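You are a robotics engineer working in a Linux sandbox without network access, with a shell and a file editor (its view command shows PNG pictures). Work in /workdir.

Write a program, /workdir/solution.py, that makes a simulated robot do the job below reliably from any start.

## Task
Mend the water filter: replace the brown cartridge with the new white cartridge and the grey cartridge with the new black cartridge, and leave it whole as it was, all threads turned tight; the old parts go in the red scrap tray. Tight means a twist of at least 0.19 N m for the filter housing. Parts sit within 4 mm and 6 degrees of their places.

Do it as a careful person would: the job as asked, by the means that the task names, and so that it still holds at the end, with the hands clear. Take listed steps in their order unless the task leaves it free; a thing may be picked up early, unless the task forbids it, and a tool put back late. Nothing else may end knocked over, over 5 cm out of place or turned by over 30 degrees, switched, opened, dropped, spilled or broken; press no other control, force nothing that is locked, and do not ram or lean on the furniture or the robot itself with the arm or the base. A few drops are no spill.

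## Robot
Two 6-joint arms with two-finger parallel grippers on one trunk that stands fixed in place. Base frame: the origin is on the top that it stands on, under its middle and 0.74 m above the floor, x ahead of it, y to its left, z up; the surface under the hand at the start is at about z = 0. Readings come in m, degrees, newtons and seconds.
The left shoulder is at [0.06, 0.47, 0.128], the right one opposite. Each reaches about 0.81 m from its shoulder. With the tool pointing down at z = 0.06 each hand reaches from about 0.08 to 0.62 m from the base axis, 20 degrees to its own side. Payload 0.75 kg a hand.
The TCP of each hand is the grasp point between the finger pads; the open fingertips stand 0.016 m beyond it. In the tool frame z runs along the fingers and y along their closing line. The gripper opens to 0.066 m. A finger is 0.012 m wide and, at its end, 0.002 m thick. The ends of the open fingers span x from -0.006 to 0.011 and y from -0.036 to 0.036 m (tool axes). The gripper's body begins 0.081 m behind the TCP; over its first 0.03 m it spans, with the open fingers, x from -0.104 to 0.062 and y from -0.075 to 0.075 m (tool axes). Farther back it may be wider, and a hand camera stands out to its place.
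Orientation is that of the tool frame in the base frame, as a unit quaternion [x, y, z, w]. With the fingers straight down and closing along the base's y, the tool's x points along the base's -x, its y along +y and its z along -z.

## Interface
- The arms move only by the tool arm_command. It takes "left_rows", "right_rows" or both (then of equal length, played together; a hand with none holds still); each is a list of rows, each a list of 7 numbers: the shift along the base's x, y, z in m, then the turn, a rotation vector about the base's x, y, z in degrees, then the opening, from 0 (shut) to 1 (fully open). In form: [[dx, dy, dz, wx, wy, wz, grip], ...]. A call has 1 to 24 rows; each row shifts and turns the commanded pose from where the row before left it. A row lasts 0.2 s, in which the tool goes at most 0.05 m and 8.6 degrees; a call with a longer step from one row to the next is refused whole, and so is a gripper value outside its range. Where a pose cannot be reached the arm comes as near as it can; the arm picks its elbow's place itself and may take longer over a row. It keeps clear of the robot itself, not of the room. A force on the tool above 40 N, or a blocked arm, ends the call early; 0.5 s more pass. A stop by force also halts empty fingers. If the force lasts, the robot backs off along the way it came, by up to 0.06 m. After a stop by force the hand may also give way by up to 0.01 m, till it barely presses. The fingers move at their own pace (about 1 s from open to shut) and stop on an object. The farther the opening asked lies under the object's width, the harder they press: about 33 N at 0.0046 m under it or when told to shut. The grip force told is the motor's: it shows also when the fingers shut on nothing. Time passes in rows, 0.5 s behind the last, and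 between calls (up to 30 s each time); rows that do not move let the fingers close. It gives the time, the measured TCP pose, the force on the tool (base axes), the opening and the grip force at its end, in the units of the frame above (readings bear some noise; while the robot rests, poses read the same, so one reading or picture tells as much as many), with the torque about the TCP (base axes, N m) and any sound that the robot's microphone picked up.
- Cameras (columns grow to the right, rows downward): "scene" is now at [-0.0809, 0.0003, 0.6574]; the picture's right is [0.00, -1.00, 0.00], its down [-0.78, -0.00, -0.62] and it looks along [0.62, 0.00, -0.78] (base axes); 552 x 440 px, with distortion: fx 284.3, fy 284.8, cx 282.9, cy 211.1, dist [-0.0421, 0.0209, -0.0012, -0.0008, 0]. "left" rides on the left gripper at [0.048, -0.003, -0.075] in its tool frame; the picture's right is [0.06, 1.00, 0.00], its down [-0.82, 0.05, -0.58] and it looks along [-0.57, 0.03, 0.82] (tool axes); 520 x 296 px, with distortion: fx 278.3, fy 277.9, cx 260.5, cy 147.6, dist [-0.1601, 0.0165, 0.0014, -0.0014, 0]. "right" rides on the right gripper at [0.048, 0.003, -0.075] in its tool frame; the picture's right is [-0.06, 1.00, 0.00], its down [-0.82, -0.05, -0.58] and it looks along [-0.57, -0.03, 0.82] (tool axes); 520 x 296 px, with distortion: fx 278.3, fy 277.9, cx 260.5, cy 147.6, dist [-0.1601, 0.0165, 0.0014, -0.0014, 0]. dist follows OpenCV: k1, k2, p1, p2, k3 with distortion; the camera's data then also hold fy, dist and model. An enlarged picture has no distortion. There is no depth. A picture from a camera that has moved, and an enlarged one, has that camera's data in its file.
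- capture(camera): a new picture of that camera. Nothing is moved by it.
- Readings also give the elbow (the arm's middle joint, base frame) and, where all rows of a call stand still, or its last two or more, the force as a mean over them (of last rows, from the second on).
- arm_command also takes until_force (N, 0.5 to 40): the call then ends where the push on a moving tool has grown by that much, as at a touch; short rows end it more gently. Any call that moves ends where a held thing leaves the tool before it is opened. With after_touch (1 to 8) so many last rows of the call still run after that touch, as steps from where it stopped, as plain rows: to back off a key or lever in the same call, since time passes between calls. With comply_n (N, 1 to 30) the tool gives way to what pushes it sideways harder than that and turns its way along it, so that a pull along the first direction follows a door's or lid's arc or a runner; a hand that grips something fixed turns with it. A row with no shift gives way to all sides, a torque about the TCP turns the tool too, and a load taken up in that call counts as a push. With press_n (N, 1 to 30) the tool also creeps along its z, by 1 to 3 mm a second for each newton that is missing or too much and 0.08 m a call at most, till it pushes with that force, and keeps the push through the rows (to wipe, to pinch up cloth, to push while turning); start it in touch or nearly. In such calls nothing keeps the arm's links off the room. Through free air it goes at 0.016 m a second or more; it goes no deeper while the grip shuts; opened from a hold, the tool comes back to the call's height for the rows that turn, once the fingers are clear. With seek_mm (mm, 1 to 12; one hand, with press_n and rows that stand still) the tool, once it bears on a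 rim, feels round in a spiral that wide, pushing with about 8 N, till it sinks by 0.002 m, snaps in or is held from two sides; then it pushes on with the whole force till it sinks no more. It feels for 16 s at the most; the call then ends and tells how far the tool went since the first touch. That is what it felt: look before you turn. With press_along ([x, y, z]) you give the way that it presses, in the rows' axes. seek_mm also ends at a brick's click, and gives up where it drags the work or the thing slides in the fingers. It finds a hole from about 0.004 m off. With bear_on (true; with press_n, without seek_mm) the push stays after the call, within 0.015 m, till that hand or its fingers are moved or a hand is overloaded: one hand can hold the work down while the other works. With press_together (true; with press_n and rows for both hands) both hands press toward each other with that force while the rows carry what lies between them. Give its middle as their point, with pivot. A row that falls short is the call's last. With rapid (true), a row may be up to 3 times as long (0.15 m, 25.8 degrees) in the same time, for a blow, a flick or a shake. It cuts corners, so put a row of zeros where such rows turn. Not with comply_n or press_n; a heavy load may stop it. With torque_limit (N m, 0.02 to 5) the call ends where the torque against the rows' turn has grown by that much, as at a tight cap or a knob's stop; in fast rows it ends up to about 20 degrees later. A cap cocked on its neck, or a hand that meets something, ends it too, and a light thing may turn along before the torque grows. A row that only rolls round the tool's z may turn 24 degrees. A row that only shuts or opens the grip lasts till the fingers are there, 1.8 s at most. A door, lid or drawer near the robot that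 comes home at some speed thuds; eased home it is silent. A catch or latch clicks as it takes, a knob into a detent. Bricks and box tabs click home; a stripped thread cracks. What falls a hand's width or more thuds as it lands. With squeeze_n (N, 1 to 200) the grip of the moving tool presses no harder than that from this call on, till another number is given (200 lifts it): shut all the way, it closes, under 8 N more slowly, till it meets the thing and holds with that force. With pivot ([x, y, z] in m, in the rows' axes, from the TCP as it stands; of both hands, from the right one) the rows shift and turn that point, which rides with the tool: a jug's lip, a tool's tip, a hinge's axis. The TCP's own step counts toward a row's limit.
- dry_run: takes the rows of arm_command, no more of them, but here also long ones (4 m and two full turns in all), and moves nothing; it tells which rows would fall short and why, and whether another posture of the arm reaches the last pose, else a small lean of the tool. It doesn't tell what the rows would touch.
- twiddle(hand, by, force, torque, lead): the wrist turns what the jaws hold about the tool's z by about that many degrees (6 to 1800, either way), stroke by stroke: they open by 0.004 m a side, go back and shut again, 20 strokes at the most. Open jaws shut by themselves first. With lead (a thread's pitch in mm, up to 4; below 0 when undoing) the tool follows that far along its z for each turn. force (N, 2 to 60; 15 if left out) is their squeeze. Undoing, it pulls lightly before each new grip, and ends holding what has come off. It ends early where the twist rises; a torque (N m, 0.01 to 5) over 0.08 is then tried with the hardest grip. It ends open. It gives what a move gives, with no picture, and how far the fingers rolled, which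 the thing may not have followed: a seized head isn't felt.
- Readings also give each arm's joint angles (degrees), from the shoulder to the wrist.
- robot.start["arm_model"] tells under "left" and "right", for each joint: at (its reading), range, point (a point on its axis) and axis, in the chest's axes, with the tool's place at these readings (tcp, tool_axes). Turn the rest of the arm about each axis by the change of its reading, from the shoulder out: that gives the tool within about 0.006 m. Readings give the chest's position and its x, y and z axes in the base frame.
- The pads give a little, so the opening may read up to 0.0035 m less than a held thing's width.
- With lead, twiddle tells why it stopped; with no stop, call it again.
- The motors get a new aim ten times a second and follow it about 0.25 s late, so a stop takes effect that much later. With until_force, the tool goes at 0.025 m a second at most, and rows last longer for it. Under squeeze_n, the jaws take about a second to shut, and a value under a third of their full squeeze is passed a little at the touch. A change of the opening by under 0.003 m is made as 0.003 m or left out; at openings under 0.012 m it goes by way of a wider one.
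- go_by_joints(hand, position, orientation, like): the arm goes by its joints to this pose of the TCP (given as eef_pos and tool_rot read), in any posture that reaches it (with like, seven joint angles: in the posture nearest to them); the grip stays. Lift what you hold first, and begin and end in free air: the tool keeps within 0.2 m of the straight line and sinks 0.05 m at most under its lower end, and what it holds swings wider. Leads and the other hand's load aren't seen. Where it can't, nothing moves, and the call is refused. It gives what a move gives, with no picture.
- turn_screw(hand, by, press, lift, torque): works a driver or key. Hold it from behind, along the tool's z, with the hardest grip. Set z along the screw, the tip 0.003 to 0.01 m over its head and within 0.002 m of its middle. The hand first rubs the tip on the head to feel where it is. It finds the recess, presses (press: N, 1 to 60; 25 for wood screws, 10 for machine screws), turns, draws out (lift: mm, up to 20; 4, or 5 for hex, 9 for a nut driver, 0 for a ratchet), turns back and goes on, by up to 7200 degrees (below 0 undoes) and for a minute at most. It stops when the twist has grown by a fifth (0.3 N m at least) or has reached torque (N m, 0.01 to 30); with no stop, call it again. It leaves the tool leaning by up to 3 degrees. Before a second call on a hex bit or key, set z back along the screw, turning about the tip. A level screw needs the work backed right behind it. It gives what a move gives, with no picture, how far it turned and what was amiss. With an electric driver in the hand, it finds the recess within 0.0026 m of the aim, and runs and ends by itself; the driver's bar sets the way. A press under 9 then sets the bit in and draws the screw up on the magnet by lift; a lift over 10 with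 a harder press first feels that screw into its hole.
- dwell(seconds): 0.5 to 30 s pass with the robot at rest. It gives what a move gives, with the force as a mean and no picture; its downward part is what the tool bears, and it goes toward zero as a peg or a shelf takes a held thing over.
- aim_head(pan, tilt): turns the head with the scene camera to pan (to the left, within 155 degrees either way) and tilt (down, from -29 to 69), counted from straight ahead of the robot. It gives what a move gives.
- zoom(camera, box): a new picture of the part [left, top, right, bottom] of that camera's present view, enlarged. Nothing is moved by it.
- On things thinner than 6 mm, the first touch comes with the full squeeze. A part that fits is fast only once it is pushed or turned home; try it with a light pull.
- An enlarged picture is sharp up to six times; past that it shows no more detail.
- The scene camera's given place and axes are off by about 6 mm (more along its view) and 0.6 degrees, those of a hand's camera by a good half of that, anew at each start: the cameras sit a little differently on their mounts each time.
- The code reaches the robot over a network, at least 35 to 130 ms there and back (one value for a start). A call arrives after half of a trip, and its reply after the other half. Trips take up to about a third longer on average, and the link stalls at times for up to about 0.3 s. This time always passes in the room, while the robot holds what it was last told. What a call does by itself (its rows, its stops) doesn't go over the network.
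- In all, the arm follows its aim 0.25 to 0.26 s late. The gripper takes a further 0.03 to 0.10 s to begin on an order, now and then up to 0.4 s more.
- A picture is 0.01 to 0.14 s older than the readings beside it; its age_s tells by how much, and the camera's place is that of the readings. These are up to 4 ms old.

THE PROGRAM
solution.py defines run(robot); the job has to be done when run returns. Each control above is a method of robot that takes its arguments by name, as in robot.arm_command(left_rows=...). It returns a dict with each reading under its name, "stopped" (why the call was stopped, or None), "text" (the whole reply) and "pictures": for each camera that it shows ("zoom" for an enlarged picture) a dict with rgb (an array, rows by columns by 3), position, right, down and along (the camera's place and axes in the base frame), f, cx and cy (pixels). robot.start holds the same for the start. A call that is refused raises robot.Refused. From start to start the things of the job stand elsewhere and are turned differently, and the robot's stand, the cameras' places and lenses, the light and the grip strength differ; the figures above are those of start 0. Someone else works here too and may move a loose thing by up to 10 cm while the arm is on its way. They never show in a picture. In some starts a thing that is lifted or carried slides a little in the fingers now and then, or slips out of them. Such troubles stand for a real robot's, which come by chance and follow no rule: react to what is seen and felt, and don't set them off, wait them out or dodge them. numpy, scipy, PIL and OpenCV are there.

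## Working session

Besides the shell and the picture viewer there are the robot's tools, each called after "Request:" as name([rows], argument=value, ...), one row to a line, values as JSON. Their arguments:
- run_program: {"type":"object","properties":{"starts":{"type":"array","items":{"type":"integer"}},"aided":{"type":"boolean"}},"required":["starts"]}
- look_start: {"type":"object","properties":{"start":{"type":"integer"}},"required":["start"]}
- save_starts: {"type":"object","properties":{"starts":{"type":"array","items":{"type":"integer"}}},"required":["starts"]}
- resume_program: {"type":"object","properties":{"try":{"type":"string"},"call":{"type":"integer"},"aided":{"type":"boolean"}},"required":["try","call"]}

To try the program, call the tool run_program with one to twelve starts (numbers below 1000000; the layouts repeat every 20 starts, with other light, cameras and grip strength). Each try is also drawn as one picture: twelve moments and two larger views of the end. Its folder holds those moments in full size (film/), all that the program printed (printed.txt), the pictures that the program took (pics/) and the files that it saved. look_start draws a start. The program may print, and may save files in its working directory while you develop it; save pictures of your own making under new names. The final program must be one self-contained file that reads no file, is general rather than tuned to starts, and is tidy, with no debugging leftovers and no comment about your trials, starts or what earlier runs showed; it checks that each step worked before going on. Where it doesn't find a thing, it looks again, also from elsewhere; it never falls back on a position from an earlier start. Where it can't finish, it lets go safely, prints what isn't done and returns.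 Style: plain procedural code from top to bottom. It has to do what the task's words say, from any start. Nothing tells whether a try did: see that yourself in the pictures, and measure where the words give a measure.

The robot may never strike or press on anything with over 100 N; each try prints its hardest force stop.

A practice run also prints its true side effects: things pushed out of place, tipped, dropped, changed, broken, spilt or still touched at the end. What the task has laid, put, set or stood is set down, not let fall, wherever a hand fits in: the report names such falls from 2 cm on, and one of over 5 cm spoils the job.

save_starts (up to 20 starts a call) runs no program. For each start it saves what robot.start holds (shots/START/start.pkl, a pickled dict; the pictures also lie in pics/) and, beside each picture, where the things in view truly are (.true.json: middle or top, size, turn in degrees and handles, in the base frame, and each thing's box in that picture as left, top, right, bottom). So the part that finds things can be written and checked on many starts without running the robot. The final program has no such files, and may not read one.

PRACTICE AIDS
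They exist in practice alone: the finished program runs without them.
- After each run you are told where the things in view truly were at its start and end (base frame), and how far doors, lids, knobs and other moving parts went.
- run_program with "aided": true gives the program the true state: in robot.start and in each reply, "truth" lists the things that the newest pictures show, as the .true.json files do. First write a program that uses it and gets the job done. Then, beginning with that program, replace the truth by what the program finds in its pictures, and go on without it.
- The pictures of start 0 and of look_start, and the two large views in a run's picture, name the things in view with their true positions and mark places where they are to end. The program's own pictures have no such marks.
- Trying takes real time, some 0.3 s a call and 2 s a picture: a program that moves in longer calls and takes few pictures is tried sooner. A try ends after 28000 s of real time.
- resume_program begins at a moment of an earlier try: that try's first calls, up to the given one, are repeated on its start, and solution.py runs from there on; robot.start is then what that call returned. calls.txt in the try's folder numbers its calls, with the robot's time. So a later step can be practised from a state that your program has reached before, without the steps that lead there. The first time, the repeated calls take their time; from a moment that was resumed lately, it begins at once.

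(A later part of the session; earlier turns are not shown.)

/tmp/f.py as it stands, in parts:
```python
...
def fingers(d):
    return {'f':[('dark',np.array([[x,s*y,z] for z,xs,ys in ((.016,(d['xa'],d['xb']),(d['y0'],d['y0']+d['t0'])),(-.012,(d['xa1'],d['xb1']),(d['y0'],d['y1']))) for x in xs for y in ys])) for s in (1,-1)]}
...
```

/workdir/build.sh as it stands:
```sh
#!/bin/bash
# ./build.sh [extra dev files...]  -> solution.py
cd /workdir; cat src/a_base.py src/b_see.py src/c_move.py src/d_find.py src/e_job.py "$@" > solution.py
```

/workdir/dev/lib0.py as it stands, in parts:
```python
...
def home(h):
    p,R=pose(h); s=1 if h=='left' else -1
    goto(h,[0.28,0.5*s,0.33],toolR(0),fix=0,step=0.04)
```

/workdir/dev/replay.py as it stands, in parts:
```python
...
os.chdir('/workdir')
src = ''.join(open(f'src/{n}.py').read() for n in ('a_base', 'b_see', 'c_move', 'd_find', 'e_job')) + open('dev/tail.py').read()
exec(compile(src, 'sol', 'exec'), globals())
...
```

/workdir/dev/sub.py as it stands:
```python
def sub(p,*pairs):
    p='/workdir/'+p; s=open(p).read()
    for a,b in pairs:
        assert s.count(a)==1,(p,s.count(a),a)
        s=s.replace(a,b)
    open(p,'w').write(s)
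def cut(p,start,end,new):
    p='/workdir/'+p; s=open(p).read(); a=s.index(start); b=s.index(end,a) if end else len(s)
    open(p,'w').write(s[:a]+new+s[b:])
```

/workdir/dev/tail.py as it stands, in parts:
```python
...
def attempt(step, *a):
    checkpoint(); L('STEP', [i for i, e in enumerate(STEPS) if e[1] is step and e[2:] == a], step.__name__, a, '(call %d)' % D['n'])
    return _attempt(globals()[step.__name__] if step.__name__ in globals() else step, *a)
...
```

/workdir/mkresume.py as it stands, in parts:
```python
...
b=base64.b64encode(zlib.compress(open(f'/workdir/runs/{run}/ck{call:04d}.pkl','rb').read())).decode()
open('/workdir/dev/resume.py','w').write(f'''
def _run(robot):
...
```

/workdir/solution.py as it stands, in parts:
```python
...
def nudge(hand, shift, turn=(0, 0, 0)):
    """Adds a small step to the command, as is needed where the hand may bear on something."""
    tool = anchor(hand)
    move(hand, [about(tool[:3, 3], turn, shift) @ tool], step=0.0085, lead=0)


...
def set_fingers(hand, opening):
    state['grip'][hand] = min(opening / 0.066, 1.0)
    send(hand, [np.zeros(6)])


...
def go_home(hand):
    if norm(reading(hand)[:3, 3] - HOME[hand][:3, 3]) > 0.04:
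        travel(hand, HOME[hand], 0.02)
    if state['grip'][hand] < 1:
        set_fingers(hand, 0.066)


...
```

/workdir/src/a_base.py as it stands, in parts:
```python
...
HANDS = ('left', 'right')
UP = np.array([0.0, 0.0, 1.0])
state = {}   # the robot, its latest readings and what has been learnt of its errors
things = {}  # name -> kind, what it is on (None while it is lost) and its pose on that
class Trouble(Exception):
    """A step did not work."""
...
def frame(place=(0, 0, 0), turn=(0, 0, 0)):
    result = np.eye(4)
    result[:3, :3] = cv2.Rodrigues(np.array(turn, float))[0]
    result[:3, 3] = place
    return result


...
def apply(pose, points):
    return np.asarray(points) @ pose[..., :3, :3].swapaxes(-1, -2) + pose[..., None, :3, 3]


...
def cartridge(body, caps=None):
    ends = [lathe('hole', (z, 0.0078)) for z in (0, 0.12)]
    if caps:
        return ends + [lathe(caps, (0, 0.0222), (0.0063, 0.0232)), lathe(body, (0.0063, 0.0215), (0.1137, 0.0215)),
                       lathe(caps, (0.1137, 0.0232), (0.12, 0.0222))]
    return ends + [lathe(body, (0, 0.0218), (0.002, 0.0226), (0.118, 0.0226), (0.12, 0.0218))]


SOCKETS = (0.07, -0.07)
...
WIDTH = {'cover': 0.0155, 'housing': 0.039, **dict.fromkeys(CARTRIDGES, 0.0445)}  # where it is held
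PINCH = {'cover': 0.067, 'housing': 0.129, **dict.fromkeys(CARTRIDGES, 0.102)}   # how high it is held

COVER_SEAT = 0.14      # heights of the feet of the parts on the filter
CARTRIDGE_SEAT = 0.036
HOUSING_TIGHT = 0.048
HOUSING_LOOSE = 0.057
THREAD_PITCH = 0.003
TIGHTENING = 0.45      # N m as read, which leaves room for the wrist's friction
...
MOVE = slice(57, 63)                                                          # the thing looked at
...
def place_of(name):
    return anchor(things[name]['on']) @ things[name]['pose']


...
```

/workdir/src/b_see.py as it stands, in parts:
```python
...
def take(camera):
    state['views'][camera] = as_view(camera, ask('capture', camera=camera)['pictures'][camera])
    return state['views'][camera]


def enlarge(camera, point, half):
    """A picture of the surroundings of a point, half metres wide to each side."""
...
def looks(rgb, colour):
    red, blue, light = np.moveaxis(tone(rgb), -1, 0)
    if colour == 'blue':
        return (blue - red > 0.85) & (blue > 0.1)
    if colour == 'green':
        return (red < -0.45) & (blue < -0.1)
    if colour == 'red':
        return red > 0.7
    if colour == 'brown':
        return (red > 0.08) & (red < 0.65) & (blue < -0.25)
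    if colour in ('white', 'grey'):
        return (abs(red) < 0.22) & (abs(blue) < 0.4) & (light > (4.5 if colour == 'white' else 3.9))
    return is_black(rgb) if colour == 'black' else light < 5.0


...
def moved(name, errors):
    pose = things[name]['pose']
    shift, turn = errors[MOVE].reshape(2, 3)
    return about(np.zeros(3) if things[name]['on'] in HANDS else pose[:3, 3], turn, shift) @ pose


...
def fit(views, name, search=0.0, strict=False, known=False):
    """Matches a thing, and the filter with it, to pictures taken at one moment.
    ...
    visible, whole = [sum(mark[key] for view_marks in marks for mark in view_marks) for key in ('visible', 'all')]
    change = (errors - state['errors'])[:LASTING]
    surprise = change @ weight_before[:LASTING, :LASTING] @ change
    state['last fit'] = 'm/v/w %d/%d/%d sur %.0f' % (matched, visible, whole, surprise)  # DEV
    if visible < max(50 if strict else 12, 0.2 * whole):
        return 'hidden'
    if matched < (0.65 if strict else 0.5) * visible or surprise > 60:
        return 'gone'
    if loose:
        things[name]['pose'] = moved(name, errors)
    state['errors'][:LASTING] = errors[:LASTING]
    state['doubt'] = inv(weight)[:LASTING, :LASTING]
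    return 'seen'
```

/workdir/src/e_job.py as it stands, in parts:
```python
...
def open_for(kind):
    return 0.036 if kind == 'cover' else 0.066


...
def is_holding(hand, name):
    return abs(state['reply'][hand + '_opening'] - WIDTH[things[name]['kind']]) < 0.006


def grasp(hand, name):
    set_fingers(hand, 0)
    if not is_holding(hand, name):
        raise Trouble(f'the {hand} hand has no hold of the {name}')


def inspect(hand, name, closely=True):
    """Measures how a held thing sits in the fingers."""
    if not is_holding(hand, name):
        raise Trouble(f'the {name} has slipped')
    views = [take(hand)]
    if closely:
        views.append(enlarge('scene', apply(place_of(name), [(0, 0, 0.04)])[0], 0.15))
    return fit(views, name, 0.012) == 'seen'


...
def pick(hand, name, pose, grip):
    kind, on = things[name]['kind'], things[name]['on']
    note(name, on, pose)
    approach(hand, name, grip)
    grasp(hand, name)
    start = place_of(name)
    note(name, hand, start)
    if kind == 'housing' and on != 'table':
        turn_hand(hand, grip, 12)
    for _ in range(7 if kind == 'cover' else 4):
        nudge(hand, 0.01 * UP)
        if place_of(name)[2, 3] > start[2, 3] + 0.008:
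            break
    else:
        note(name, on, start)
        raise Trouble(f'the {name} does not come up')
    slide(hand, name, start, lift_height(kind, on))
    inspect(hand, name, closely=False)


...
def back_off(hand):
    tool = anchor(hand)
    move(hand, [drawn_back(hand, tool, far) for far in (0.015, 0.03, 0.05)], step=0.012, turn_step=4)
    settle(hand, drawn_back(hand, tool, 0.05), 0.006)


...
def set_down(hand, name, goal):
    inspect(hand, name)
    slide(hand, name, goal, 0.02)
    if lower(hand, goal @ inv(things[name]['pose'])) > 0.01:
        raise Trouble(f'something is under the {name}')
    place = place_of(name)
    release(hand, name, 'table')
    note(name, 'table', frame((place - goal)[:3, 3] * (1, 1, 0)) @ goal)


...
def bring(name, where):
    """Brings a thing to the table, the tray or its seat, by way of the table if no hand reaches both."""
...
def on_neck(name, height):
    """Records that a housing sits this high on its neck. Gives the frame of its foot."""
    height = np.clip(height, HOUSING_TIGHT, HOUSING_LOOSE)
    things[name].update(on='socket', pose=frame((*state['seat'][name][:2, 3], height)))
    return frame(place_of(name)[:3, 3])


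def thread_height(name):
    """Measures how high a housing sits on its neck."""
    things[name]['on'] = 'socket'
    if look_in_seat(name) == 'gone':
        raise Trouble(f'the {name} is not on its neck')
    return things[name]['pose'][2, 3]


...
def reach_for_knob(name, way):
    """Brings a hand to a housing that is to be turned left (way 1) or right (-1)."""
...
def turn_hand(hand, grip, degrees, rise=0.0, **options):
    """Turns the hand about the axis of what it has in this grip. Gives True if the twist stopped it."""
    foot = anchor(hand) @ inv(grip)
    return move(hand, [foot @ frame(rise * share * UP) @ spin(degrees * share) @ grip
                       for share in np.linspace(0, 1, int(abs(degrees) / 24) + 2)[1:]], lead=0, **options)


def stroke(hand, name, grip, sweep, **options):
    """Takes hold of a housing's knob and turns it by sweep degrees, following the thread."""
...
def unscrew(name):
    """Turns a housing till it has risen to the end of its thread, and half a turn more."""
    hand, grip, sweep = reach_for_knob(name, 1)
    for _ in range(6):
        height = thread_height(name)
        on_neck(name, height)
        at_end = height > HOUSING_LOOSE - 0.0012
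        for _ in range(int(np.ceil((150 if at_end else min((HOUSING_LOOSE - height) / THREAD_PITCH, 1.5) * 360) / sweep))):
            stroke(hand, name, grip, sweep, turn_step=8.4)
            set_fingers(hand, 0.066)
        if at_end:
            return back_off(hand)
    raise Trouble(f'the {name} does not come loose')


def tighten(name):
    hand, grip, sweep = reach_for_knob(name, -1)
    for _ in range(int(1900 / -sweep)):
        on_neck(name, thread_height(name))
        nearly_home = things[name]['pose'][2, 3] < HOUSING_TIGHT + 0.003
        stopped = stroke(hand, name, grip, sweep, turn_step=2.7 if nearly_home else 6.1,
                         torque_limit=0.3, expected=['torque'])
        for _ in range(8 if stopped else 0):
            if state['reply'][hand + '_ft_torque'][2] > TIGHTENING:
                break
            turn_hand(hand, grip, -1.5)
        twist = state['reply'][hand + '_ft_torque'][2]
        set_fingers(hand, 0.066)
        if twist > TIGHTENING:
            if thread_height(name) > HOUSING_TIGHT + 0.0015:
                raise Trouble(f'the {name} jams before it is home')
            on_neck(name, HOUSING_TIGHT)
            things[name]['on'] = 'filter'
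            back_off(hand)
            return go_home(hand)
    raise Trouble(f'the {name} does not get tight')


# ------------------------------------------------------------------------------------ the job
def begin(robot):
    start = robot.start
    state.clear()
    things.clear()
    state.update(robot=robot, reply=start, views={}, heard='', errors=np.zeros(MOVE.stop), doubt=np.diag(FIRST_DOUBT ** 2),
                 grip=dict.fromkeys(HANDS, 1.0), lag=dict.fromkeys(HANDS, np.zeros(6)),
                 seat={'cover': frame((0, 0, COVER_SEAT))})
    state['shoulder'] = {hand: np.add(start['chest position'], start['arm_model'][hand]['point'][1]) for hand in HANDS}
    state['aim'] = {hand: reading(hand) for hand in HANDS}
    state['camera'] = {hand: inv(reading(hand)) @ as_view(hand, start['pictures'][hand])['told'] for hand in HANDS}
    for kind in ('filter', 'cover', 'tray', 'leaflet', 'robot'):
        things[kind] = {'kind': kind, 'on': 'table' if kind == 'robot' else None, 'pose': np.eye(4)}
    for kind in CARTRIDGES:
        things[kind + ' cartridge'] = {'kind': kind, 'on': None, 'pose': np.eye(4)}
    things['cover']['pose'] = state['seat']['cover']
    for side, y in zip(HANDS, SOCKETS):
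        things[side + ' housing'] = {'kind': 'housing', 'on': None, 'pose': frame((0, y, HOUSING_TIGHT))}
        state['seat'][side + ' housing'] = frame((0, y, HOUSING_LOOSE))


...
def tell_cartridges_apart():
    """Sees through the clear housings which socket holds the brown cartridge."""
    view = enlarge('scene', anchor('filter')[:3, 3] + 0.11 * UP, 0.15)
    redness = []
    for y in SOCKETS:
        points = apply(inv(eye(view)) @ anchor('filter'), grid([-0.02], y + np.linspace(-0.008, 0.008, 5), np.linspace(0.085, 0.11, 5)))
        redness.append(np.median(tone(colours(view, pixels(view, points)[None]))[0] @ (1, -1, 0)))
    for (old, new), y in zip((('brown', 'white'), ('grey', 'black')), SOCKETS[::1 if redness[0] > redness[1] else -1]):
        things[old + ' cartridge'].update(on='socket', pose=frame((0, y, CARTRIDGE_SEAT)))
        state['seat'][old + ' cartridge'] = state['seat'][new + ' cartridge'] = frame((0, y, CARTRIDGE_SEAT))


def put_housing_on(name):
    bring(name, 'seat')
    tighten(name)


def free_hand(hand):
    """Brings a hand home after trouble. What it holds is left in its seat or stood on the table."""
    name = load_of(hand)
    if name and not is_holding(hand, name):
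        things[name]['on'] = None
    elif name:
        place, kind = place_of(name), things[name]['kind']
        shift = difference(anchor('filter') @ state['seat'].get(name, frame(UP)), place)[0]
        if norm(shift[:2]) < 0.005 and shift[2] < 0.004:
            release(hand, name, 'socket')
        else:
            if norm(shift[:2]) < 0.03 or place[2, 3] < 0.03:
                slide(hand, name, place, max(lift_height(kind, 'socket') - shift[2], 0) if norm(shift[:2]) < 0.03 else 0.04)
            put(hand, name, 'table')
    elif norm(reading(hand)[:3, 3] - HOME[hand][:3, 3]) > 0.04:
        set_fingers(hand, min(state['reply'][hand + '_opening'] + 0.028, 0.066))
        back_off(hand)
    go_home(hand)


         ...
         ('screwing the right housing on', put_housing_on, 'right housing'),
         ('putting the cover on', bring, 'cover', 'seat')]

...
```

```bash
cd /workdir && cat > /tmp/e1.py <<'EOF'
import sys; sys.path.insert(0,'/workdir/dev')
from sub import *
sub('src/b_see.py',("return (blue - red > 0.85) & (blue > 0.1)","return (blue - red > 0.4) & (blue > 0.1)"),
 ("""    if loose:
        things[name]['pose'] = moved(name, errors)
""","""    if things[name]['on'] == 'table':
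        errors[MOVE] *= (1, 1, 0, 0, 0, 1)
    if loose:
        things[name]['pose'] = moved(name, errors)
"""))
sub('src/a_base.py',("'housing': 0.129,","'housing': 0.1305,"))
sub('src/e_job.py',
("""    set_fingers(hand, 0)
    if not is_holding(hand, name):
        raise Trouble(f'the {hand} hand has no hold of the {name}')
""","""    \"\"\"Shuts the fingers. If they land on the wider part below a knob, tries again higher up.\"\"\"
    kind = things[name]['kind']
    for _ in range(3):
        set_fingers(hand, 0)
        if is_holding(hand, name):
            return
        if kind != 'housing' or state['reply'][hand + '_opening'] < WIDTH[kind]:
            break
        set_fingers(hand, open_for(kind))
        nudge(hand, 0.004 * UP)
    raise Trouble(f'the {hand} hand has no hold of the {name}')
"""),
("""def inspect(hand, name, closely=True):
    \"\"\"Measures how a held thing sits in the fingers.\"\"\"
""","""def inspect(hand, name):
    \"\"\"Measures how a held thing sits in the fingers, between which it may have slid or swung.\"\"\"
"""),
("""    views = [take(hand)]
    if closely:
        views.append(enlarge('scene', apply(place_of(name), [(0, 0, 0.04)])[0], 0.15))
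    return fit(views, name, 0.012) == 'seen'
""","""    views = [take(hand), enlarge('scene', apply(place_of(name), [(0, 0, 0.04)])[0], 0.15)]
    before = things[name]['pose']
    for swing in np.radians((0, 15, -15, 30, -30)):
        things[name]['pose'] = frame(turn=(0, swing, 0)) @ before
        if fit(views, name, 0.012, strict=True) == 'seen':
            return
    things[name]['pose'] = before
    fit(views, name, 0.012)
"""),
("    inspect(hand, name, closely=False)\n","    inspect(hand, name)\n"),
("""    \"\"\"Turns a housing till it has risen to the end of its thread, and half a turn more.\"\"\"
    hand, grip, sweep = reach_for_knob(name, 1)
    for _ in range(6):
        height = thread_height(name)
        on_neck(name, height)
        at_end = height > HOUSING_LOOSE - 0.0012
        for _ in range(int(np.ceil((150 if at_end else min((HOUSING_LOOSE - height) / THREAD_PITCH, 1.5) * 360) / sweep))):
""","""    \"\"\"Turns a housing till it rises no more, and half a turn beyond that.\"\"\"
    hand, grip, sweep = reach_for_knob(name, 1)
    height = 0
    for _ in range(6):
        before, height = height, thread_height(name)
        on_neck(name, height)
        at_end = height > HOUSING_LOOSE - 0.0012 or height < before + 0.0003
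        degrees = 150 if at_end else min((HOUSING_LOOSE - height) / THREAD_PITCH, 1.5) * 360
        for _ in range(int(np.ceil(degrees / sweep))):
"""),
("""def tighten(name):
    hand, grip, sweep = reach_for_knob(name, -1)
""","""def tighten(name):
    \"\"\"Turns a housing down till the twist has risen. Gives whether it is then home.\"\"\"
    hand, grip, sweep = reach_for_knob(name, -1)
"""),
("""HOUSING_TIGHT + 0.003
        stopped = stroke(hand, name, grip, sweep, turn_step=2.7 if nearly_home else 6.1,""","""HOUSING_TIGHT + 0.0008 - sweep / 360 * THREAD_PITCH
        stopped = stroke(hand, name, grip, sweep, turn_step=1.6 if nearly_home else 6.1,"""),
("for _ in range(8 if stopped else 0):","for _ in range(10 if stopped else 0):"),
("turn_hand(hand, grip, -1.5)","turn_hand(hand, grip, -1)"),
("""        if twist > TIGHTENING:
            if thread_height(name) > HOUSING_TIGHT + 0.0015:
                raise Trouble(f'the {name} jams before it is home')
            on_neck(name, HOUSING_TIGHT)
            things[name]['on'] = 'filter'
            back_off(hand)
            return go_home(hand)
    raise Trouble(f'the {name} does not get tight')
""","""        if twist > TIGHTENING:
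            break
    is_home = twist > TIGHTENING and thread_height(name) < HOUSING_TIGHT + 0.0015
    if is_home:
        on_neck(name, HOUSING_TIGHT)
        things[name]['on'] = 'filter'
    back_off(hand)
    go_home(hand)
    return is_home
"""),
("""def put_housing_on(name):
    bring(name, 'seat')
    tighten(name)
""","""def put_housing_on(name):
    \"\"\"Screws a housing on over its new cartridge. If it does not get tight, it is taken off again.\"\"\"
    if things[name]['on'] == 'table':
        bring(state['under'][name], 'seat')
    bring(name, 'seat')
    if things[name]['on'] != 'filter' and not tighten(name):
        bring(name, 'table')
        raise Trouble(f'the {name} does not get tight')
"""),
("""    for (old, new), y in zip((('brown', 'white'), ('grey', 'black')), SOCKETS[::1 if redness[0] > redness[1] else -1]):
        things[old + ' cartridge'].update(on='socket', pose=frame((0, y, CARTRIDGE_SEAT)))
        state['seat'][old + ' cartridge'] = state['seat'][new + ' cartridge'] = frame((0, y, CARTRIDGE_SEAT))
""","""    swaps = [('brown cartridge', 'white cartridge'), ('grey cartridge', 'black cartridge')]
    for (old, new), side, y in zip(swaps if redness[0] > redness[1] else swaps[::-1], HANDS, SOCKETS):
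        state['seat'][old] = state['seat'][new] = frame((0, y, CARTRIDGE_SEAT))
        state['under'][side + ' housing'] = new
        things[old].update(on='socket', pose=state['seat'][old])
"""),
("seat={'cover': frame((0, 0, COVER_SEAT))})","seat={'cover': frame((0, 0, COVER_SEAT))}, under={})"),
("""    if name and not is_holding(hand, name):
        things[name]['on'] = None
    elif name:
""","""    if name and not is_holding(hand, name):
        things[name]['on'] = name = None
    if name:
"""),
("""         ('putting the cover on', bring, 'cover', 'seat')]""","""         ('putting the cover on', bring, 'cover', 'seat'),
         ('checking on the brown cartridge', bring, 'brown cartridge', 'tray'),
         ('checking on the grey cartridge', bring, 'grey cartridge', 'tray')]"""))
sub('dev/tail.py',("if e[1] is step and e[2:] == a]","if e[1] is step and e[2:] == a][:1]"))
EOF
python3 /tmp/e1.py && ./build.sh dev/tail.py && python3 -c "import ast;ast.parse(open('solution.py').read())" && ls dev /tmp/*.py | head -60
```

```text
/tmp/a.py
/tmp/b.py
/tmp/band.py
/tmp/c.py
/tmp/e1.py
/tmp/e2.py
/tmp/e3.py
/tmp/e4.py
/tmp/e5.py
/tmp/e6.py
/tmp/e7.py
/tmp/e8.py
/tmp/f.py
/tmp/g.py
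/tmp/g2.py
/tmp/h.py
/tmp/ov.py
/tmp/t.py
/tmp/t1.py
/tmp/t2.py

dev:
ck.py
dims.py
dims2.py
e1.py
e2.py
e3.py
e4.py
e5.py
e6.py
e7.py
e8.py
e9.py
fit0.py
fit1.py
fric.py
joints.py
lib0.py
replay.py
seq.py
stop1.py
sub.py
t0.py
t_settle.py
tail.py
```

Request:
run_program(starts=[22,24,25,26,27,28,29,30,31,32,33,34], aided=true)

```text
start 22: the program ran to its end; ended at 331 s after 198 calls; force stops 0; side effects: none; picture: runs/028_start22/film.png
truly, at the start (base frame, m): white cartridge middle [0.114, 0.023, 0.06], turned 35.0 degrees; black cartridge middle [0.216, -0.071, 0.06], turned 1.0 degrees; filter housing middle [0.33, -0.04, 0.115], turned -90.0 degrees; filter housing middle [0.33, -0.18, 0.115], turned -90.0 degrees; white filter cover middle [0.33, -0.11, 0.176], turned -90.0 degrees; brown cartridge middle [0.33, -0.04, 0.096], turned -90.0 degrees; grey cartridge middle [0.33, -0.18, 0.096], turned -90.0 degrees; red scrap tray top [0.27, -0.42, 0.004], turned -90.0 degrees; red scrap tray middle [0.27, -0.42, 0.02], turned -90.0 degrees; leaflet middle [0.539, 0.241, 0.133], turned -89.0 degrees
truly, at the end (base frame, m): white cartridge middle [0.114, 0.023, 0.06], turned 35.0 degrees; black cartridge middle [0.216, -0.071, 0.06], turned 1.0 degrees; filter housing middle [0.303, -0.05, 0.117], turned 72.0 degrees; filter housing middle [0.33, -0.18, 0.115], turned -90.0 degrees; white filter cover middle [0.101, -0.213, 0.036], turned -180.0 degrees; brown cartridge middle [0.311, -0.046, 0.099], turned -4.0 degrees; grey cartridge middle [0.33, -0.18, 0.096], turned -90.0 degrees; red scrap tray top [0.27, -0.42, 0.004], turned -90.0 degrees; red scrap tray middle [0.27, -0.42, 0.02], turned -90.0 degrees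; leaflet middle [0.539, 0.241, 0.133], turned -89.0 degrees
Trouble: the left housing is not on its neck
Trouble: the left housing is not on its neck
Trouble: the left housing is not on its neck
Trouble: the left housing is not on its neck
Trouble: the left housing is not on its neck
Not done: taking the left housing off, taking the right housing off, scrapping the brown cartridge, fitting the white cartridge, scrapping the grey cartridge, fitting the black cartridge, screwing the left housing on, screwing the right housing on, putting the cover on, checking on the brown cartridge, checking on the grey cartridge
calls 198 clock 331.4 cpu 74

start 24: the program ran to its end; ended at 1369 s after 910 calls; force stops 0; side effects: none; picture: runs/028_start24/film.png
truly, at the start (base frame, m): white cartridge middle [0.22, -0.055, 0.06], turned 158.0 degrees; black cartridge middle [0.23, 0.124, 0.06], turned 170.0 degrees; filter housing middle [0.33, -0.04, 0.115], turned -90.0 degrees; filter housing middle [0.33, -0.18, 0.115], turned -90.0 degrees; white filter cover middle [0.33, -0.11, 0.176], turned -90.0 degrees; brown cartridge middle [0.33, -0.04, 0.096], turned -90.0 degrees; grey cartridge middle [0.33, -0.18, 0.096], turned -90.0 degrees; red scrap tray top [0.27, -0.42, 0.004], turned -90.0 degrees; red scrap tray middle [0.27, -0.42, 0.02], turned -90.0 degrees
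truly, at the end (base frame, m): white cartridge middle [0.329, -0.041, 0.096], turned 158.0 degrees; black cartridge middle [0.329, -0.18, 0.096], turned 132.0 degrees; filter housing middle [0.33, -0.04, 0.115], turned 22.0 degrees; filter housing middle [0.33, -0.18, 0.115], turned -155.0 degrees; white filter cover middle [0.33, -0.11, 0.176], turned -90.0 degrees; brown cartridge middle [0.269, -0.465, 0.064], turned -64.0 degrees; grey cartridge middle [0.27, -0.376, 0.064], turned -126.0 degrees; red scrap tray top [0.27, -0.42, 0.004], turned -90.0 degrees; red scrap tray middle [0.27, -0.42, 0.02], turned -90.0 degrees
Trouble: something is under the cover
Trouble: something is under the right housing
Trouble: the right housing is not where it was
The filter is mended.
calls 910 clock 1366.5 cpu 209

start 25: the program ran to its end; ended at 1487 s after 957 calls; force stops 1, the hardest at 60 N; side effects: none; picture: runs/028_start25/film.png
truly, at the start (base frame, m): white cartridge middle [0.422, 0.033, 0.06], turned -120.0 degrees; black cartridge middle [0.281, 0.277, 0.06], turned -124.0 degrees; filter housing middle [0.33, 0.06, 0.115], turned -90.0 degrees; filter housing middle [0.33, -0.08, 0.115], turned -90.0 degrees; white filter cover middle [0.33, -0.01, 0.176], turned -90.0 degrees; brown cartridge middle [0.33, 0.06, 0.096], turned -90.0 degrees; grey cartridge middle [0.33, -0.08, 0.096], turned -90.0 degrees; red scrap tray top [0.27, -0.32, 0.004], turned -90.0 degrees; red scrap tray middle [0.27, -0.32, 0.02], turned -90.0 degrees
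truly, at the end (base frame, m): white cartridge middle [0.331, 0.059, 0.096], turned -117.0 degrees; black cartridge middle [0.33, -0.079, 0.096], turned -179.0 degrees; filter housing middle [0.33, 0.06, 0.115], turned 163.0 degrees; filter housing middle [0.33, -0.08, 0.115], turned -18.0 degrees; white filter cover middle [0.33, -0.01, 0.176], turned -90.0 degrees; brown cartridge middle [0.272, -0.365, 0.064], turned -140.0 degrees; grey cartridge middle [0.266, -0.279, 0.064], turned -135.0 degrees; red scrap tray top [0.27, -0.32, 0.004], turned -90.0 degrees; red scrap tray middle [0.27, -0.32, 0.02], turned -90.0 degrees
Trouble: something is under the cover
Trouble: stopped in row 11 (right hand): the force on the tool passed its limit at 60 N (the readings are from after the stop); the commanded pose is now the measured one
Trouble: something is under the grey cartridge
The filter is mended.
calls 957 clock 1484.0 cpu 230

start 26: the program ran to its end; ended at 524 s after 310 calls; force stops 0; side effects: none; picture: runs/028_start26/film.png
truly, at the start (base frame, m): white cartridge middle [0.195, 0.315, 0.06], turned 78.0 degrees; black cartridge middle [0.075, 0.184, 0.06], turned 107.0 degrees; filter housing middle [0.33, 0.11, 0.115], turned -90.0 degrees; filter housing middle [0.33, -0.03, 0.115], turned -90.0 degrees; white filter cover middle [0.33, 0.04, 0.176], turned -90.0 degrees; brown cartridge middle [0.33, 0.11, 0.096], turned -90.0 degrees; grey cartridge middle [0.33, -0.03, 0.096], turned -90.0 degrees; red scrap tray top [0.27, -0.27, 0.004], turned -90.0 degrees; red scrap tray middle [0.27, -0.27, 0.02], turned -90.0 degrees; leaflet middle [0.542, 0.298, 0.133], turned -95.0 degrees
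truly, at the end (base frame, m): white cartridge middle [0.195, 0.315, 0.06], turned 78.0 degrees; black cartridge middle [0.075, 0.184, 0.06], turned 107.0 degrees; filter housing middle [0.341, 0.3, 0.067], turned -176.0 degrees; filter housing middle [0.315, -0.006, 0.117], turned 176.0 degrees; white filter cover middle [0.345, 0.541, 0.036], turned 59.0 degrees; brown cartridge middle [0.331, 0.11, 0.096], turned -92.0 degrees; grey cartridge middle [0.318, -0.014, 0.1], turned -62.0 degrees; red scrap tray top [0.27, -0.27, 0.004], turned -90.0 degrees; leaflet middle [0.542, 0.298, 0.133], turned -95.0 degrees; red scrap tray middle [0.27, -0.27, 0.02], turned -90.0 degrees
Trouble: the right housing is not where it was
Trouble: the right housing is not on its neck
Trouble: the right housing is not on its neck
Trouble: the right housing is not on its neck
Trouble: the right housing is not on its neck
Not done: taking the right housing off, scrapping the brown cartridge, fitting the white cartridge, scrapping the grey cartridge, fitting the black cartridge, screwing the left housing on, screwing the right housing on, putting the cover on, checking on the brown cartridge, checking on the grey cartridge
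calls 310 clock 524.2 cpu 87

start 27: the program ran to its end; ended at 1611 s after 1152 calls; force stops 0; side effects: none; picture: runs/028_start27/film.png
truly, at the start (base frame, m): white cartridge middle [0.104, 0.087, 0.06], turned 147.0 degrees; black cartridge middle [0.252, 0.039, 0.06], turned -102.0 degrees; filter housing middle [0.33, 0.16, 0.115], turned -90.0 degrees; filter housing middle [0.33, 0.02, 0.115], turned -90.0 degrees; white filter cover middle [0.33, 0.09, 0.176], turned -90.0 degrees; brown cartridge middle [0.33, 0.16, 0.096], turned -90.0 degrees; grey cartridge middle [0.33, 0.02, 0.096], turned -90.0 degrees; red scrap tray top [0.27, -0.22, 0.004], turned -90.0 degrees; red scrap tray middle [0.27, -0.22, 0.02], turned -90.0 degrees; leaflet middle [0.59, 0.353, 0.133], turned -86.0 degrees
truly, at the end (base frame, m): white cartridge middle [0.329, 0.16, 0.096], turned 146.0 degrees; black cartridge middle [0.329, 0.021, 0.096], turned -132.0 degrees; filter housing middle [0.33, 0.16, 0.115], turned 151.0 degrees; filter housing middle [0.33, 0.02, 0.115], turned 158.0 degrees; white filter cover middle [0.33, 0.09, 0.176], turned -90.0 degrees; brown cartridge middle [0.271, -0.263, 0.064], turned -136.0 degrees; grey cartridge middle [0.272, -0.174, 0.064], turned -46.0 degrees; red scrap tray top [0.27, -0.22, 0.004], turned -90.0 degrees; leaflet middle [0.59, 0.353, 0.133], turned -86.0 degrees; red scrap tray middle [0.27, -0.22, 0.02], turned -90.0 degrees
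Trouble: something is under the right housing
Trouble: something is under the brown cartridge
Trouble: something is under the brown cartridge
Trouble: something is under the brown cartridge
While freeing the hands: something is under the brown cartridge
While freeing the hands: something is under the brown cartridge
Trouble: something is under the brown cartridge
The filter is mended.
calls 1152 clock 1607.7 cpu 245

start 28: the program ran to its end; ended at 1482 s after 1023 calls; force stops 1, the hardest at 40 N; side effects: none; picture: runs/028_start28/film.png
truly, at the start (base frame, m): white cartridge middle [0.271, 0.007, 0.06], turned 177.0 degrees; black cartridge middle [0.339, 0.21, 0.06], turned 14.0 degrees; filter housing middle [0.38, 0.06, 0.115], turned -90.0 degrees; filter housing middle [0.38, -0.08, 0.115], turned -90.0 degrees; white filter cover middle [0.38, -0.01, 0.176], turned -90.0 degrees; brown cartridge middle [0.38, 0.06, 0.096], turned -90.0 degrees; grey cartridge middle [0.38, -0.08, 0.096], turned -90.0 degrees; red scrap tray top [0.32, -0.32, 0.004], turned -90.0 degrees; red scrap tray middle [0.32, -0.32, 0.02], turned -90.0 degrees
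truly, at the end (base frame, m): white cartridge middle [0.381, 0.06, 0.096], turned -167.0 degrees; black cartridge middle [0.38, -0.079, 0.096], turned -58.0 degrees; filter housing middle [0.38, 0.06, 0.115], turned 144.0 degrees; filter housing middle [0.38, -0.08, 0.115], turned 142.0 degrees; white filter cover middle [0.38, -0.01, 0.176], turned -93.0 degrees; brown cartridge middle [0.323, -0.276, 0.064], turned -91.0 degrees; grey cartridge middle [0.323, -0.365, 0.064], turned -173.0 degrees; red scrap tray top [0.32, -0.32, 0.004], turned -90.0 degrees; red scrap tray middle [0.32, -0.32, 0.02], turned -90.0 degrees
Trouble: stopped in row 24 (right hand): the held thing left the tool; the commanded pose is now the measured one
Trouble: stopped in row 2 (left hand): the force on the tool passed its limit at 40 N (the readings are from after the stop); the commanded pose is now the measured one
The filter is mended.
calls 1023 clock 1479.1 cpu 202

start 29: the program ran to its end; ended at 1265 s after 894 calls; force stops 0; side effects: none; picture: runs/028_start29/film.png
truly, at the start (base frame, m): white cartridge middle [0.268, 0.078, 0.06], turned -145.0 degrees; black cartridge middle [0.311, 0.225, 0.06], turned -136.0 degrees; filter housing middle [0.38, 0.06, 0.115], turned -90.0 degrees; filter housing middle [0.38, -0.08, 0.115], turned -90.0 degrees; white filter cover middle [0.38, -0.01, 0.176], turned -90.0 degrees; brown cartridge middle [0.38, 0.06, 0.096], turned -90.0 degrees; grey cartridge middle [0.38, -0.08, 0.096], turned -90.0 degrees; red scrap tray top [0.32, -0.32, 0.004], turned -90.0 degrees; red scrap tray middle [0.32, -0.32, 0.02], turned -90.0 degrees
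truly, at the end (base frame, m): white cartridge middle [0.379, 0.06, 0.096], turned -142.0 degrees; black cartridge middle [0.379, -0.08, 0.096], turned -126.0 degrees; filter housing middle [0.38, 0.06, 0.115], turned 148.0 degrees; filter housing middle [0.38, -0.08, 0.115], turned 74.0 degrees; white filter cover middle [0.38, -0.01, 0.176], turned -91.0 degrees; brown cartridge middle [0.32, -0.365, 0.064], turned -121.0 degrees; grey cartridge middle [0.322, -0.275, 0.064], turned -142.0 degrees; red scrap tray top [0.32, -0.32, 0.004], turned -90.0 degrees; red scrap tray middle [0.32, -0.32, 0.02], turned -90.0 degrees; leaflet middle [0.611, 0.323, 0.133], turned -81.0 degrees
Trouble: something is under the left housing
The filter is mended.
calls 894 clock 1262.4 cpu 198

start 30: the program ran to its end; ended at 829 s after 557 calls; force stops 0; side effects: none; picture: runs/028_start30/film.png
truly, at the start (base frame, m): white cartridge middle [0.089, 0.288, 0.06], turned 92.0 degrees; black cartridge middle [0.346, 0.395, 0.06], turned -114.0 degrees; filter housing middle [0.33, 0.16, 0.115], turned -90.0 degrees; filter housing middle [0.33, 0.02, 0.115], turned -90.0 degrees; white filter cover middle [0.33, 0.09, 0.176], turned -90.0 degrees; brown cartridge middle [0.33, 0.16, 0.096], turned -90.0 degrees; grey cartridge middle [0.33, 0.02, 0.096], turned -90.0 degrees; red scrap tray top [0.27, -0.22, 0.004], turned -90.0 degrees; red scrap tray middle [0.27, -0.22, 0.02], turned -90.0 degrees
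truly, at the end (base frame, m): white cartridge middle [0.089, 0.288, 0.06], turned 92.0 degrees; black cartridge middle [0.346, 0.395, 0.06], turned -114.0 degrees; filter housing middle [0.247, 0.331, 0.067], turned 169.0 degrees; filter housing middle [0.548, -0.301, 0.067], turned 79.0 degrees; white filter cover middle [0.307, 0.598, 0.036], turned -30.0 degrees; brown cartridge middle [0.1, -0.181, 0.06], turned -105.0 degrees; grey cartridge middle [0.33, 0.02, 0.096], turned -90.0 degrees; red scrap tray top [0.27, -0.22, 0.004], turned -90.0 degrees; red scrap tray middle [0.27, -0.22, 0.02], turned -90.0 degrees
Trouble: something is under the right housing
Trouble: something is under the brown cartridge
While freeing the hands: something is under the brown cartridge
While freeing the hands: something is under the brown cartridge
Trouble: something is under the brown cartridge
While freeing the hands: something is under the brown cartridge
While freeing the hands: something is under the brown cartridge
While freeing the hands: something is under the brown cartridge
Not done: scrapping the brown cartridge, fitting the white cartridge, scrapping the grey cartridge, fitting the black cartridge, screwing the left housing on, screwing the right housing on, putting the cover on, checking on the brown cartridge, checking on the grey cartridge
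calls 557 clock 828.9 cpu 142

start 31: the program ran to its end; ended at 647 s after 389 calls; force stops 5, the hardest at 60 N; side effects: none; picture: runs/028_start31/film.png
truly, at the start (base frame, m): white cartridge middle [0.278, 0.286, 0.06], turned -167.0 degrees; black cartridge middle [0.181, 0.05, 0.06], turned 163.0 degrees; filter housing middle [0.33, 0.11, 0.115], turned -90.0 degrees; filter housing middle [0.33, -0.03, 0.115], turned -90.0 degrees; white filter cover middle [0.33, 0.04, 0.176], turned -90.0 degrees; brown cartridge middle [0.33, 0.11, 0.096], turned -90.0 degrees; grey cartridge middle [0.33, -0.03, 0.096], turned -90.0 degrees; red scrap tray top [0.27, -0.27, 0.004], turned -90.0 degrees; red scrap tray middle [0.27, -0.27, 0.02], turned -90.0 degrees
truly, at the end (base frame, m): white cartridge middle [0.278, 0.286, 0.06], turned -167.0 degrees; black cartridge middle [0.181, 0.05, 0.06], turned 163.0 degrees; filter housing middle [0.127, 0.244, 0.067], turned 145.0 degrees; filter housing middle [0.33, -0.03, 0.124], turned -52.0 degrees; white filter cover middle [0.276, 0.513, 0.036], turned 90.0 degrees; brown cartridge middle [0.33, 0.111, 0.096], turned -90.0 degrees; grey cartridge middle [0.33, -0.03, 0.096], turned -89.0 degrees; red scrap tray top [0.27, -0.27, 0.004], turned -90.0 degrees; red scrap tray middle [0.27, -0.27, 0.02], turned -90.0 degrees; leaflet middle [0.601, 0.417, 0.133], turned -105.0 degrees
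Trouble: stopped in row 9 (right hand): the force on the tool passed its limit at 46 N (the readings are from after the stop); the commanded pose is now the measured one
Trouble: stopped in row 10 (right hand): the force on the tool passed its limit at 57 N (the readings are from after the stop); the commanded pose is now the measured one
Trouble: stopped in row 15 (right hand): the force on the tool passed its limit at 56 N (the readings are from after the stop); the commanded pose is now the measured one
Trouble: stopped in row 16 (right hand): the force on the tool passed its limit at 59 N (the readings are from after the stop); the commanded pose is now the measured one
Trouble: stopped in row 15 (right hand): the force on the tool passed its limit at 60 N (the readings are from after the stop); the commanded pose is now the measured one
Not done: taking the right housing off, scrapping the brown cartridge, fitting the white cartridge, scrapping the grey cartridge, fitting the black cartridge, screwing the left housing on, screwing the right housing on, putting the cover on, checking on the brown cartridge, checking on the grey cartridge
calls 389 clock 646.7 cpu 90

start 32: the program ran to its end; ended at 1570 s after 1107 calls; force stops 0; side effects: none; picture: runs/028_start32/film.png
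truly, at the start (base frame, m): white cartridge middle [0.387, 0.315, 0.06], turned -67.0 degrees; black cartridge middle [0.203, 0.133, 0.06], turned 126.0 degrees; filter housing middle [0.38, 0.11, 0.115], turned -90.0 degrees; filter housing middle [0.38, -0.03, 0.115], turned -90.0 degrees; white filter cover middle [0.38, 0.04, 0.176], turned -90.0 degrees; brown cartridge middle [0.38, 0.11, 0.096], turned -90.0 degrees; grey cartridge middle [0.38, -0.03, 0.096], turned -90.0 degrees; red scrap tray top [0.32, -0.27, 0.004], turned -90.0 degrees; red scrap tray middle [0.32, -0.27, 0.02], turned -90.0 degrees; leaflet middle [0.596, 0.282, 0.133], turned -100.0 degrees
truly, at the end (base frame, m): white cartridge middle [0.379, 0.11, 0.096], turned -97.0 degrees; black cartridge middle [0.38, -0.03, 0.096], turned 90.0 degrees; filter housing middle [0.38, 0.11, 0.115], turned 153.0 degrees; filter housing middle [0.38, -0.03, 0.115], turned 168.0 degrees; white filter cover middle [0.38, 0.04, 0.176], turned -90.0 degrees; brown cartridge middle [0.322, -0.317, 0.064], turned -152.0 degrees; grey cartridge middle [0.323, -0.224, 0.064], turned -98.0 degrees; red scrap tray top [0.32, -0.27, 0.004], turned -90.0 degrees; red scrap tray middle [0.32, -0.27, 0.02], turned -90.0 degrees
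Trouble: something is under the right housing
Trouble: something is under the brown cartridge
Trouble: something is under the grey cartridge
While freeing the hands: something is under the grey cartridge
Trouble: stopped in row 3 (right hand): the held thing left the tool; the commanded pose is now the measured one
The filter is mended.
calls 1107 clock 1565.9 cpu 231

start 33: the program ran to its end; ended at 1348 s after 909 calls; force stops 1, the hardest at 57 N; side effects: none; picture: runs/028_start33/film.png
truly, at the start (base frame, m): white cartridge middle [0.405, 0.195, 0.06], turned -79.0 degrees; black cartridge middle [0.48, 0.046, 0.06], turned 14.0 degrees; filter housing middle [0.33, -0.04, 0.115], turned -90.0 degrees; filter housing middle [0.33, -0.18, 0.115], turned -90.0 degrees; white filter cover middle [0.33, -0.11, 0.176], turned -90.0 degrees; brown cartridge middle [0.33, -0.04, 0.096], turned -90.0 degrees; grey cartridge middle [0.33, -0.18, 0.096], turned -90.0 degrees; red scrap tray top [0.27, -0.42, 0.004], turned -90.0 degrees; red scrap tray middle [0.27, -0.42, 0.02], turned -90.0 degrees
truly, at the end (base frame, m): white cartridge middle [0.329, -0.04, 0.096], turned -98.0 degrees; black cartridge middle [0.33, -0.179, 0.096], turned 8.0 degrees; filter housing middle [0.33, -0.04, 0.115], turned 152.0 degrees; filter housing middle [0.33, -0.18, 0.115], turned -32.0 degrees; white filter cover middle [0.33, -0.11, 0.176], turned -89.0 degrees; brown cartridge middle [0.269, -0.465, 0.064], turned -144.0 degrees; grey cartridge middle [0.27, -0.376, 0.064], turned 172.0 degrees; red scrap tray top [0.27, -0.42, 0.004], turned -90.0 degrees; red scrap tray middle [0.27, -0.42, 0.02], turned -90.0 degrees
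Trouble: stopped in row 10 (right hand): the force on the tool passed its limit at 57 N (the readings are from after the stop); the commanded pose is now the measured one
The filter is mended.
calls 909 clock 1346.0 cpu 201

start 34: the program ran to its end; ended at 1443 s after 1024 calls; force stops 0; side effects: none; picture: runs/028_start34/film.png
truly, at the start (base frame, m): white cartridge middle [0.118, 0.106, 0.06], turned 173.0 degrees; black cartridge middle [0.232, 0.189, 0.06], turned -108.0 degrees; filter housing middle [0.33, 0.06, 0.115], turned -90.0 degrees; filter housing middle [0.33, -0.08, 0.115], turned -90.0 degrees; white filter cover middle [0.33, -0.01, 0.176], turned -90.0 degrees; brown cartridge middle [0.33, 0.06, 0.096], turned -90.0 degrees; grey cartridge middle [0.33, -0.08, 0.096], turned -90.0 degrees; red scrap tray top [0.27, -0.32, 0.004], turned -90.0 degrees; red scrap tray middle [0.27, -0.32, 0.02], turned -90.0 degrees
truly, at the end (base frame, m): white cartridge middle [0.329, 0.06, 0.096], turned -176.0 degrees; black cartridge middle [0.33, -0.079, 0.096], turned -93.0 degrees; filter housing middle [0.33, 0.06, 0.115], turned 155.0 degrees; filter housing middle [0.33, -0.08, 0.115], turned 148.0 degrees; white filter cover middle [0.33, -0.01, 0.176], turned -89.0 degrees; brown cartridge middle [0.272, -0.365, 0.064], turned -137.0 degrees; grey cartridge middle [0.273, -0.273, 0.064], turned -114.0 degrees; red scrap tray top [0.27, -0.32, 0.004], turned -90.0 degrees; red scrap tray middle [0.27, -0.32, 0.02], turned -90.0 degrees; leaflet middle [0.553, 0.388, 0.133], turned -93.0 degrees
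Trouble: something is under the right housing
Trouble: the cover does not go into its seat
The filter is mended.
calls 1024 clock 1439.6 cpu 214
```

```bash
cd /workdir; cat > tr.sh <<'EOF'
#!/bin/bash
# ./tr.sh RUN PATTERN BEFORE [nth]
grep -n "$2" runs/$1/log.txt | sed -n "${4:-1}p" | cut -d: -f1 | { read n; sed -n "$((n-$3)),$((n+${A:-0}))p" runs/$1/log.txt; } | sed 's/  */ /g; s/arm_c //; s/\[ /[/g; s/ \]/]/g; s/cpu [0-9.]*//; s/tyaw=.*//' | cut -c1-${W:-170}
EOF
chmod +x tr.sh; ./tr.sh 028_start24 "set_down TROUBLE" 12; echo; ./tr.sh 028_start30 "set_down TROUBLE" 12 2; echo;  ./tr.sh 028_start27 "set_down TROUBLE" 12 1
```

```text
 > inspect right cover (call 77)
 FIT029 cover right ['right', 'sceneZ'] -> seen m/v/w 205/218/403 sur 1 c=[0.0985 -0.2123 0.0849] tilt=1.1 yaw=-90.1 ERR=[-4.5 -0.3 1.9] ttilt=0 
 < inspect  c=[0.0985 -0.2123 0.0849] tilt=1.1 yaw=-90.1 ERR=[-4.5 -0.3 1.9] ttilt=0 
 #80 r t=130.6 n=4 d [2.4 1.5 -30.7] [-1.5 -0.3 -0.3] p [0.1046 -0.2141 0.0927] F [0.9, 1.9, 4.1] T [-0.29, 0.12, 0.0] o 0.0154 
 #81 r t=131.4 n=1 d [-0.5 2.9 1.6] [0.3 -0.3 0.3] p [0.1045 -0.2144 0.09] F [0.8, -6.8, -2.5] T [0.1, 0.06, -0.02] o 0.0154 
 #82 r t=132.2 n=1 d [-0.7 2.3 8.9] [1.8 -0.2 0.1] p [0.1034 -0.2137 0.0903] F [-0.2, 1.1, -9.3] T [0.06, 0.04, -0.03] o 0.0154 
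 #83 r t=133.0 n=1 d [0.7 1. 2.9] [0.6 0.1 -0.1] p [0.1034 -0.2125 0.0936] F [0.0, 0.5, -8.6] T [0.23, -0.03, 0.01] o 0.0154 
 > lower right (call 83)
 #84 r t=133.8 n=1 d [0.4 -0.2 -6.8] [-0.1 0.1 -0.1] p [0.1046 -0.209 0.0939] F [0.1, 6.6, 0.7] T [-0.29, 0.01, 0.0] o 0.0154 
 #85 r t=134.6 n=1 d [0.1 -0.3 -6.9] [-0. -0. -0.1] p [0.105 -0.2082 0.0913] F [0.0, 3.1, 2.9] T [-0.26, -0.01, 0.04] o 0.0154 
 #86 r t=135.4 n=1 d [-0.5 -2.8 -6.] [-1.1 0.1 -0.1] p [0.1047 -0.2107 0.0864] F [0.8, 0.7, 4.2] T [-0.28, 0.04, -0.03] o 0.0154 
 < lower  0.013031878732614438
 ! set_down TROUBLE something is under the cover

 > inspect left brown cartridge (call 371)
 FIT124 brown cartridge left ['left', 'sceneZ'] -> seen m/v/w 140/156/303 sur 1 c=[0.2721 -0.174 0.1093] tilt=0.5 ERR=[0.1 0. 0.3] ttilt=1 
 < inspect  c=[0.2721 -0.174 0.1093] tilt=0.5 ERR=[0.1 0. 0.3] ttilt=1 
 #374 l t=615.9 n=4 d [-1.8 -0.7 -25.5] [-0.3 -0.4 0.4] p [0.2807 -0.1691 0.1287] F [6.7, -18.5, 1.7] T [0.27, 0.03, 0.01] o 0.0431 
 #375 l t=616.7 n=1 d [-0.4 -0.4 6.1] [-0.6 -0.3 0.2] p [0.282 -0.1686 0.1239] F [10.2, -23.1, 0.9] T [0.23, 0.17, -0.04] o 0.0431 
 #376 l t=617.9 n=2 d [-1.8 -0.9 10.9] [-0.7 -0.1 -0.2] p [0.2791 -0.169 0.1302] F [-0.9, 2.2, -6.7] T [-0.21, -0.11, 0.04] o 0.0431 
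 #377 l t=618.7 n=1 d [1.2 -0.5 4.6] [-0.4 -0.5 0.1] p [0.2798 -0.1696 0.1348] F [2.0, -3.7, -4.3] T [-0.07, 0.02, -0.01] o 0.0431 
 > lower left (call 377)
 #378 l t=619.6 n=1 d [0.5 0.1 -6.7] [-0. 0.1 0.1] p [0.2802 -0.1703 0.1336] F [9.0, -22.3, 1.3] T [0.26, 0.06, -0.02] o 0.0431 
 #379 l t=620.4 n=1 d [0.2 0. -6.3] [0. 0. 0.1] p [0.2801 -0.1702 0.1291] F [7.9, -21.4, 0.8] T [0.24, 0.03, -0.01] o 0.0431 
 #380 l t=621.2 n=1 d [0.3 0.4 -4.8] [0.4 0.3 0.1] p [0.2795 -0.1694 0.1248] F [8.2, -21.6, 0.8] T [0.26, 0.07, -0.03] o 0.0431 
 < lower  0.010042744908784207
 ! set_down TROUBLE something is under the brown cartridge

 FIT092 right housing right ['right', 'sceneZ'] -> seen m/v/w 230/272/389 sur 1 c=[0.55 -0.3049 0.1135] tilt=0.4 ERR=[1. 2.1 -1.5] ttilt=0 
 < inspect  c=[0.55 -0.3049 0.1135] tilt=0.4 ERR=[1. 2.1 -1.5] ttilt=0 
 #323 r t=529.3 n=4 d [-1.8 3.8 -29.3] [0.1 -0. 0.8] p [0.551 -0.3005 0.1626] F [3.2, 0.6, 4.1] T [-0.11, 0.25, -0.19] o 0.0386 
 #324 r t=530.1 n=1 d [-3. -1.2 9.4] [0.5 -1.1 0.5] p [0.5484 -0.3014 0.1534] F [11.8, 6.6, 0.0] T [-0.04, 0.21, -0.2] o 0.0386 
 #325 r t=530.8 n=1 d [0.7 -1. 5.9] [0.5 -0.1 -0.5] p [0.5476 -0.3003 0.1528] F [3.1, 2.0, -5.3] T [0.07, -0.17, 0.13] o 0.0386 
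 #326 r t=531.6 n=1 d [1.1 -0.9 6.5] [0.2 -0.3 -0.4] p [0.5476 -0.3021 0.1569] F [-0.2, 0.6, -7.8] T [0.19, -0.17, 0.09] o 0.0386 
 #327 r t=532.3 n=1 d [-0.5 1.1 0.2] [-0. -0.5 0.2] p [0.5481 -0.3026 0.1595] F [5.3, 2.4, -3.8] T [-0.07, 0.2, -0.12] o 0.0386 
 > lower right (call 327)
 #328 r t=533.1 n=1 d [0.3 0.9 -6.7] [0. -0.2 0.3] p [0.5504 -0.3005 0.1602] F [11.9, 6.3, 0.9] T [-0.07, 0.24, -0.14] o 0.0386 
 #329 r t=533.9 n=1 d [-0.1 0. -6.9] [0. 0. 0.] p [0.5493 -0.3003 0.1557] F [10.4, 5.3, 0.7] T [-0.11, 0.25, -0.12] o 0.0386 
 #330 r t=534.6 n=1 d [-0.4 -0.5 -5.4] [-0.3 0.6 0.2] p [0.5489 -0.3008 0.1544] F [6.6, 4.2, -0.4] T [-0.12, 0.0, -0.04] o 0.0386 
 < lower  0.015029567425182883
 ! set_down TROUBLE something is under the right housing
```

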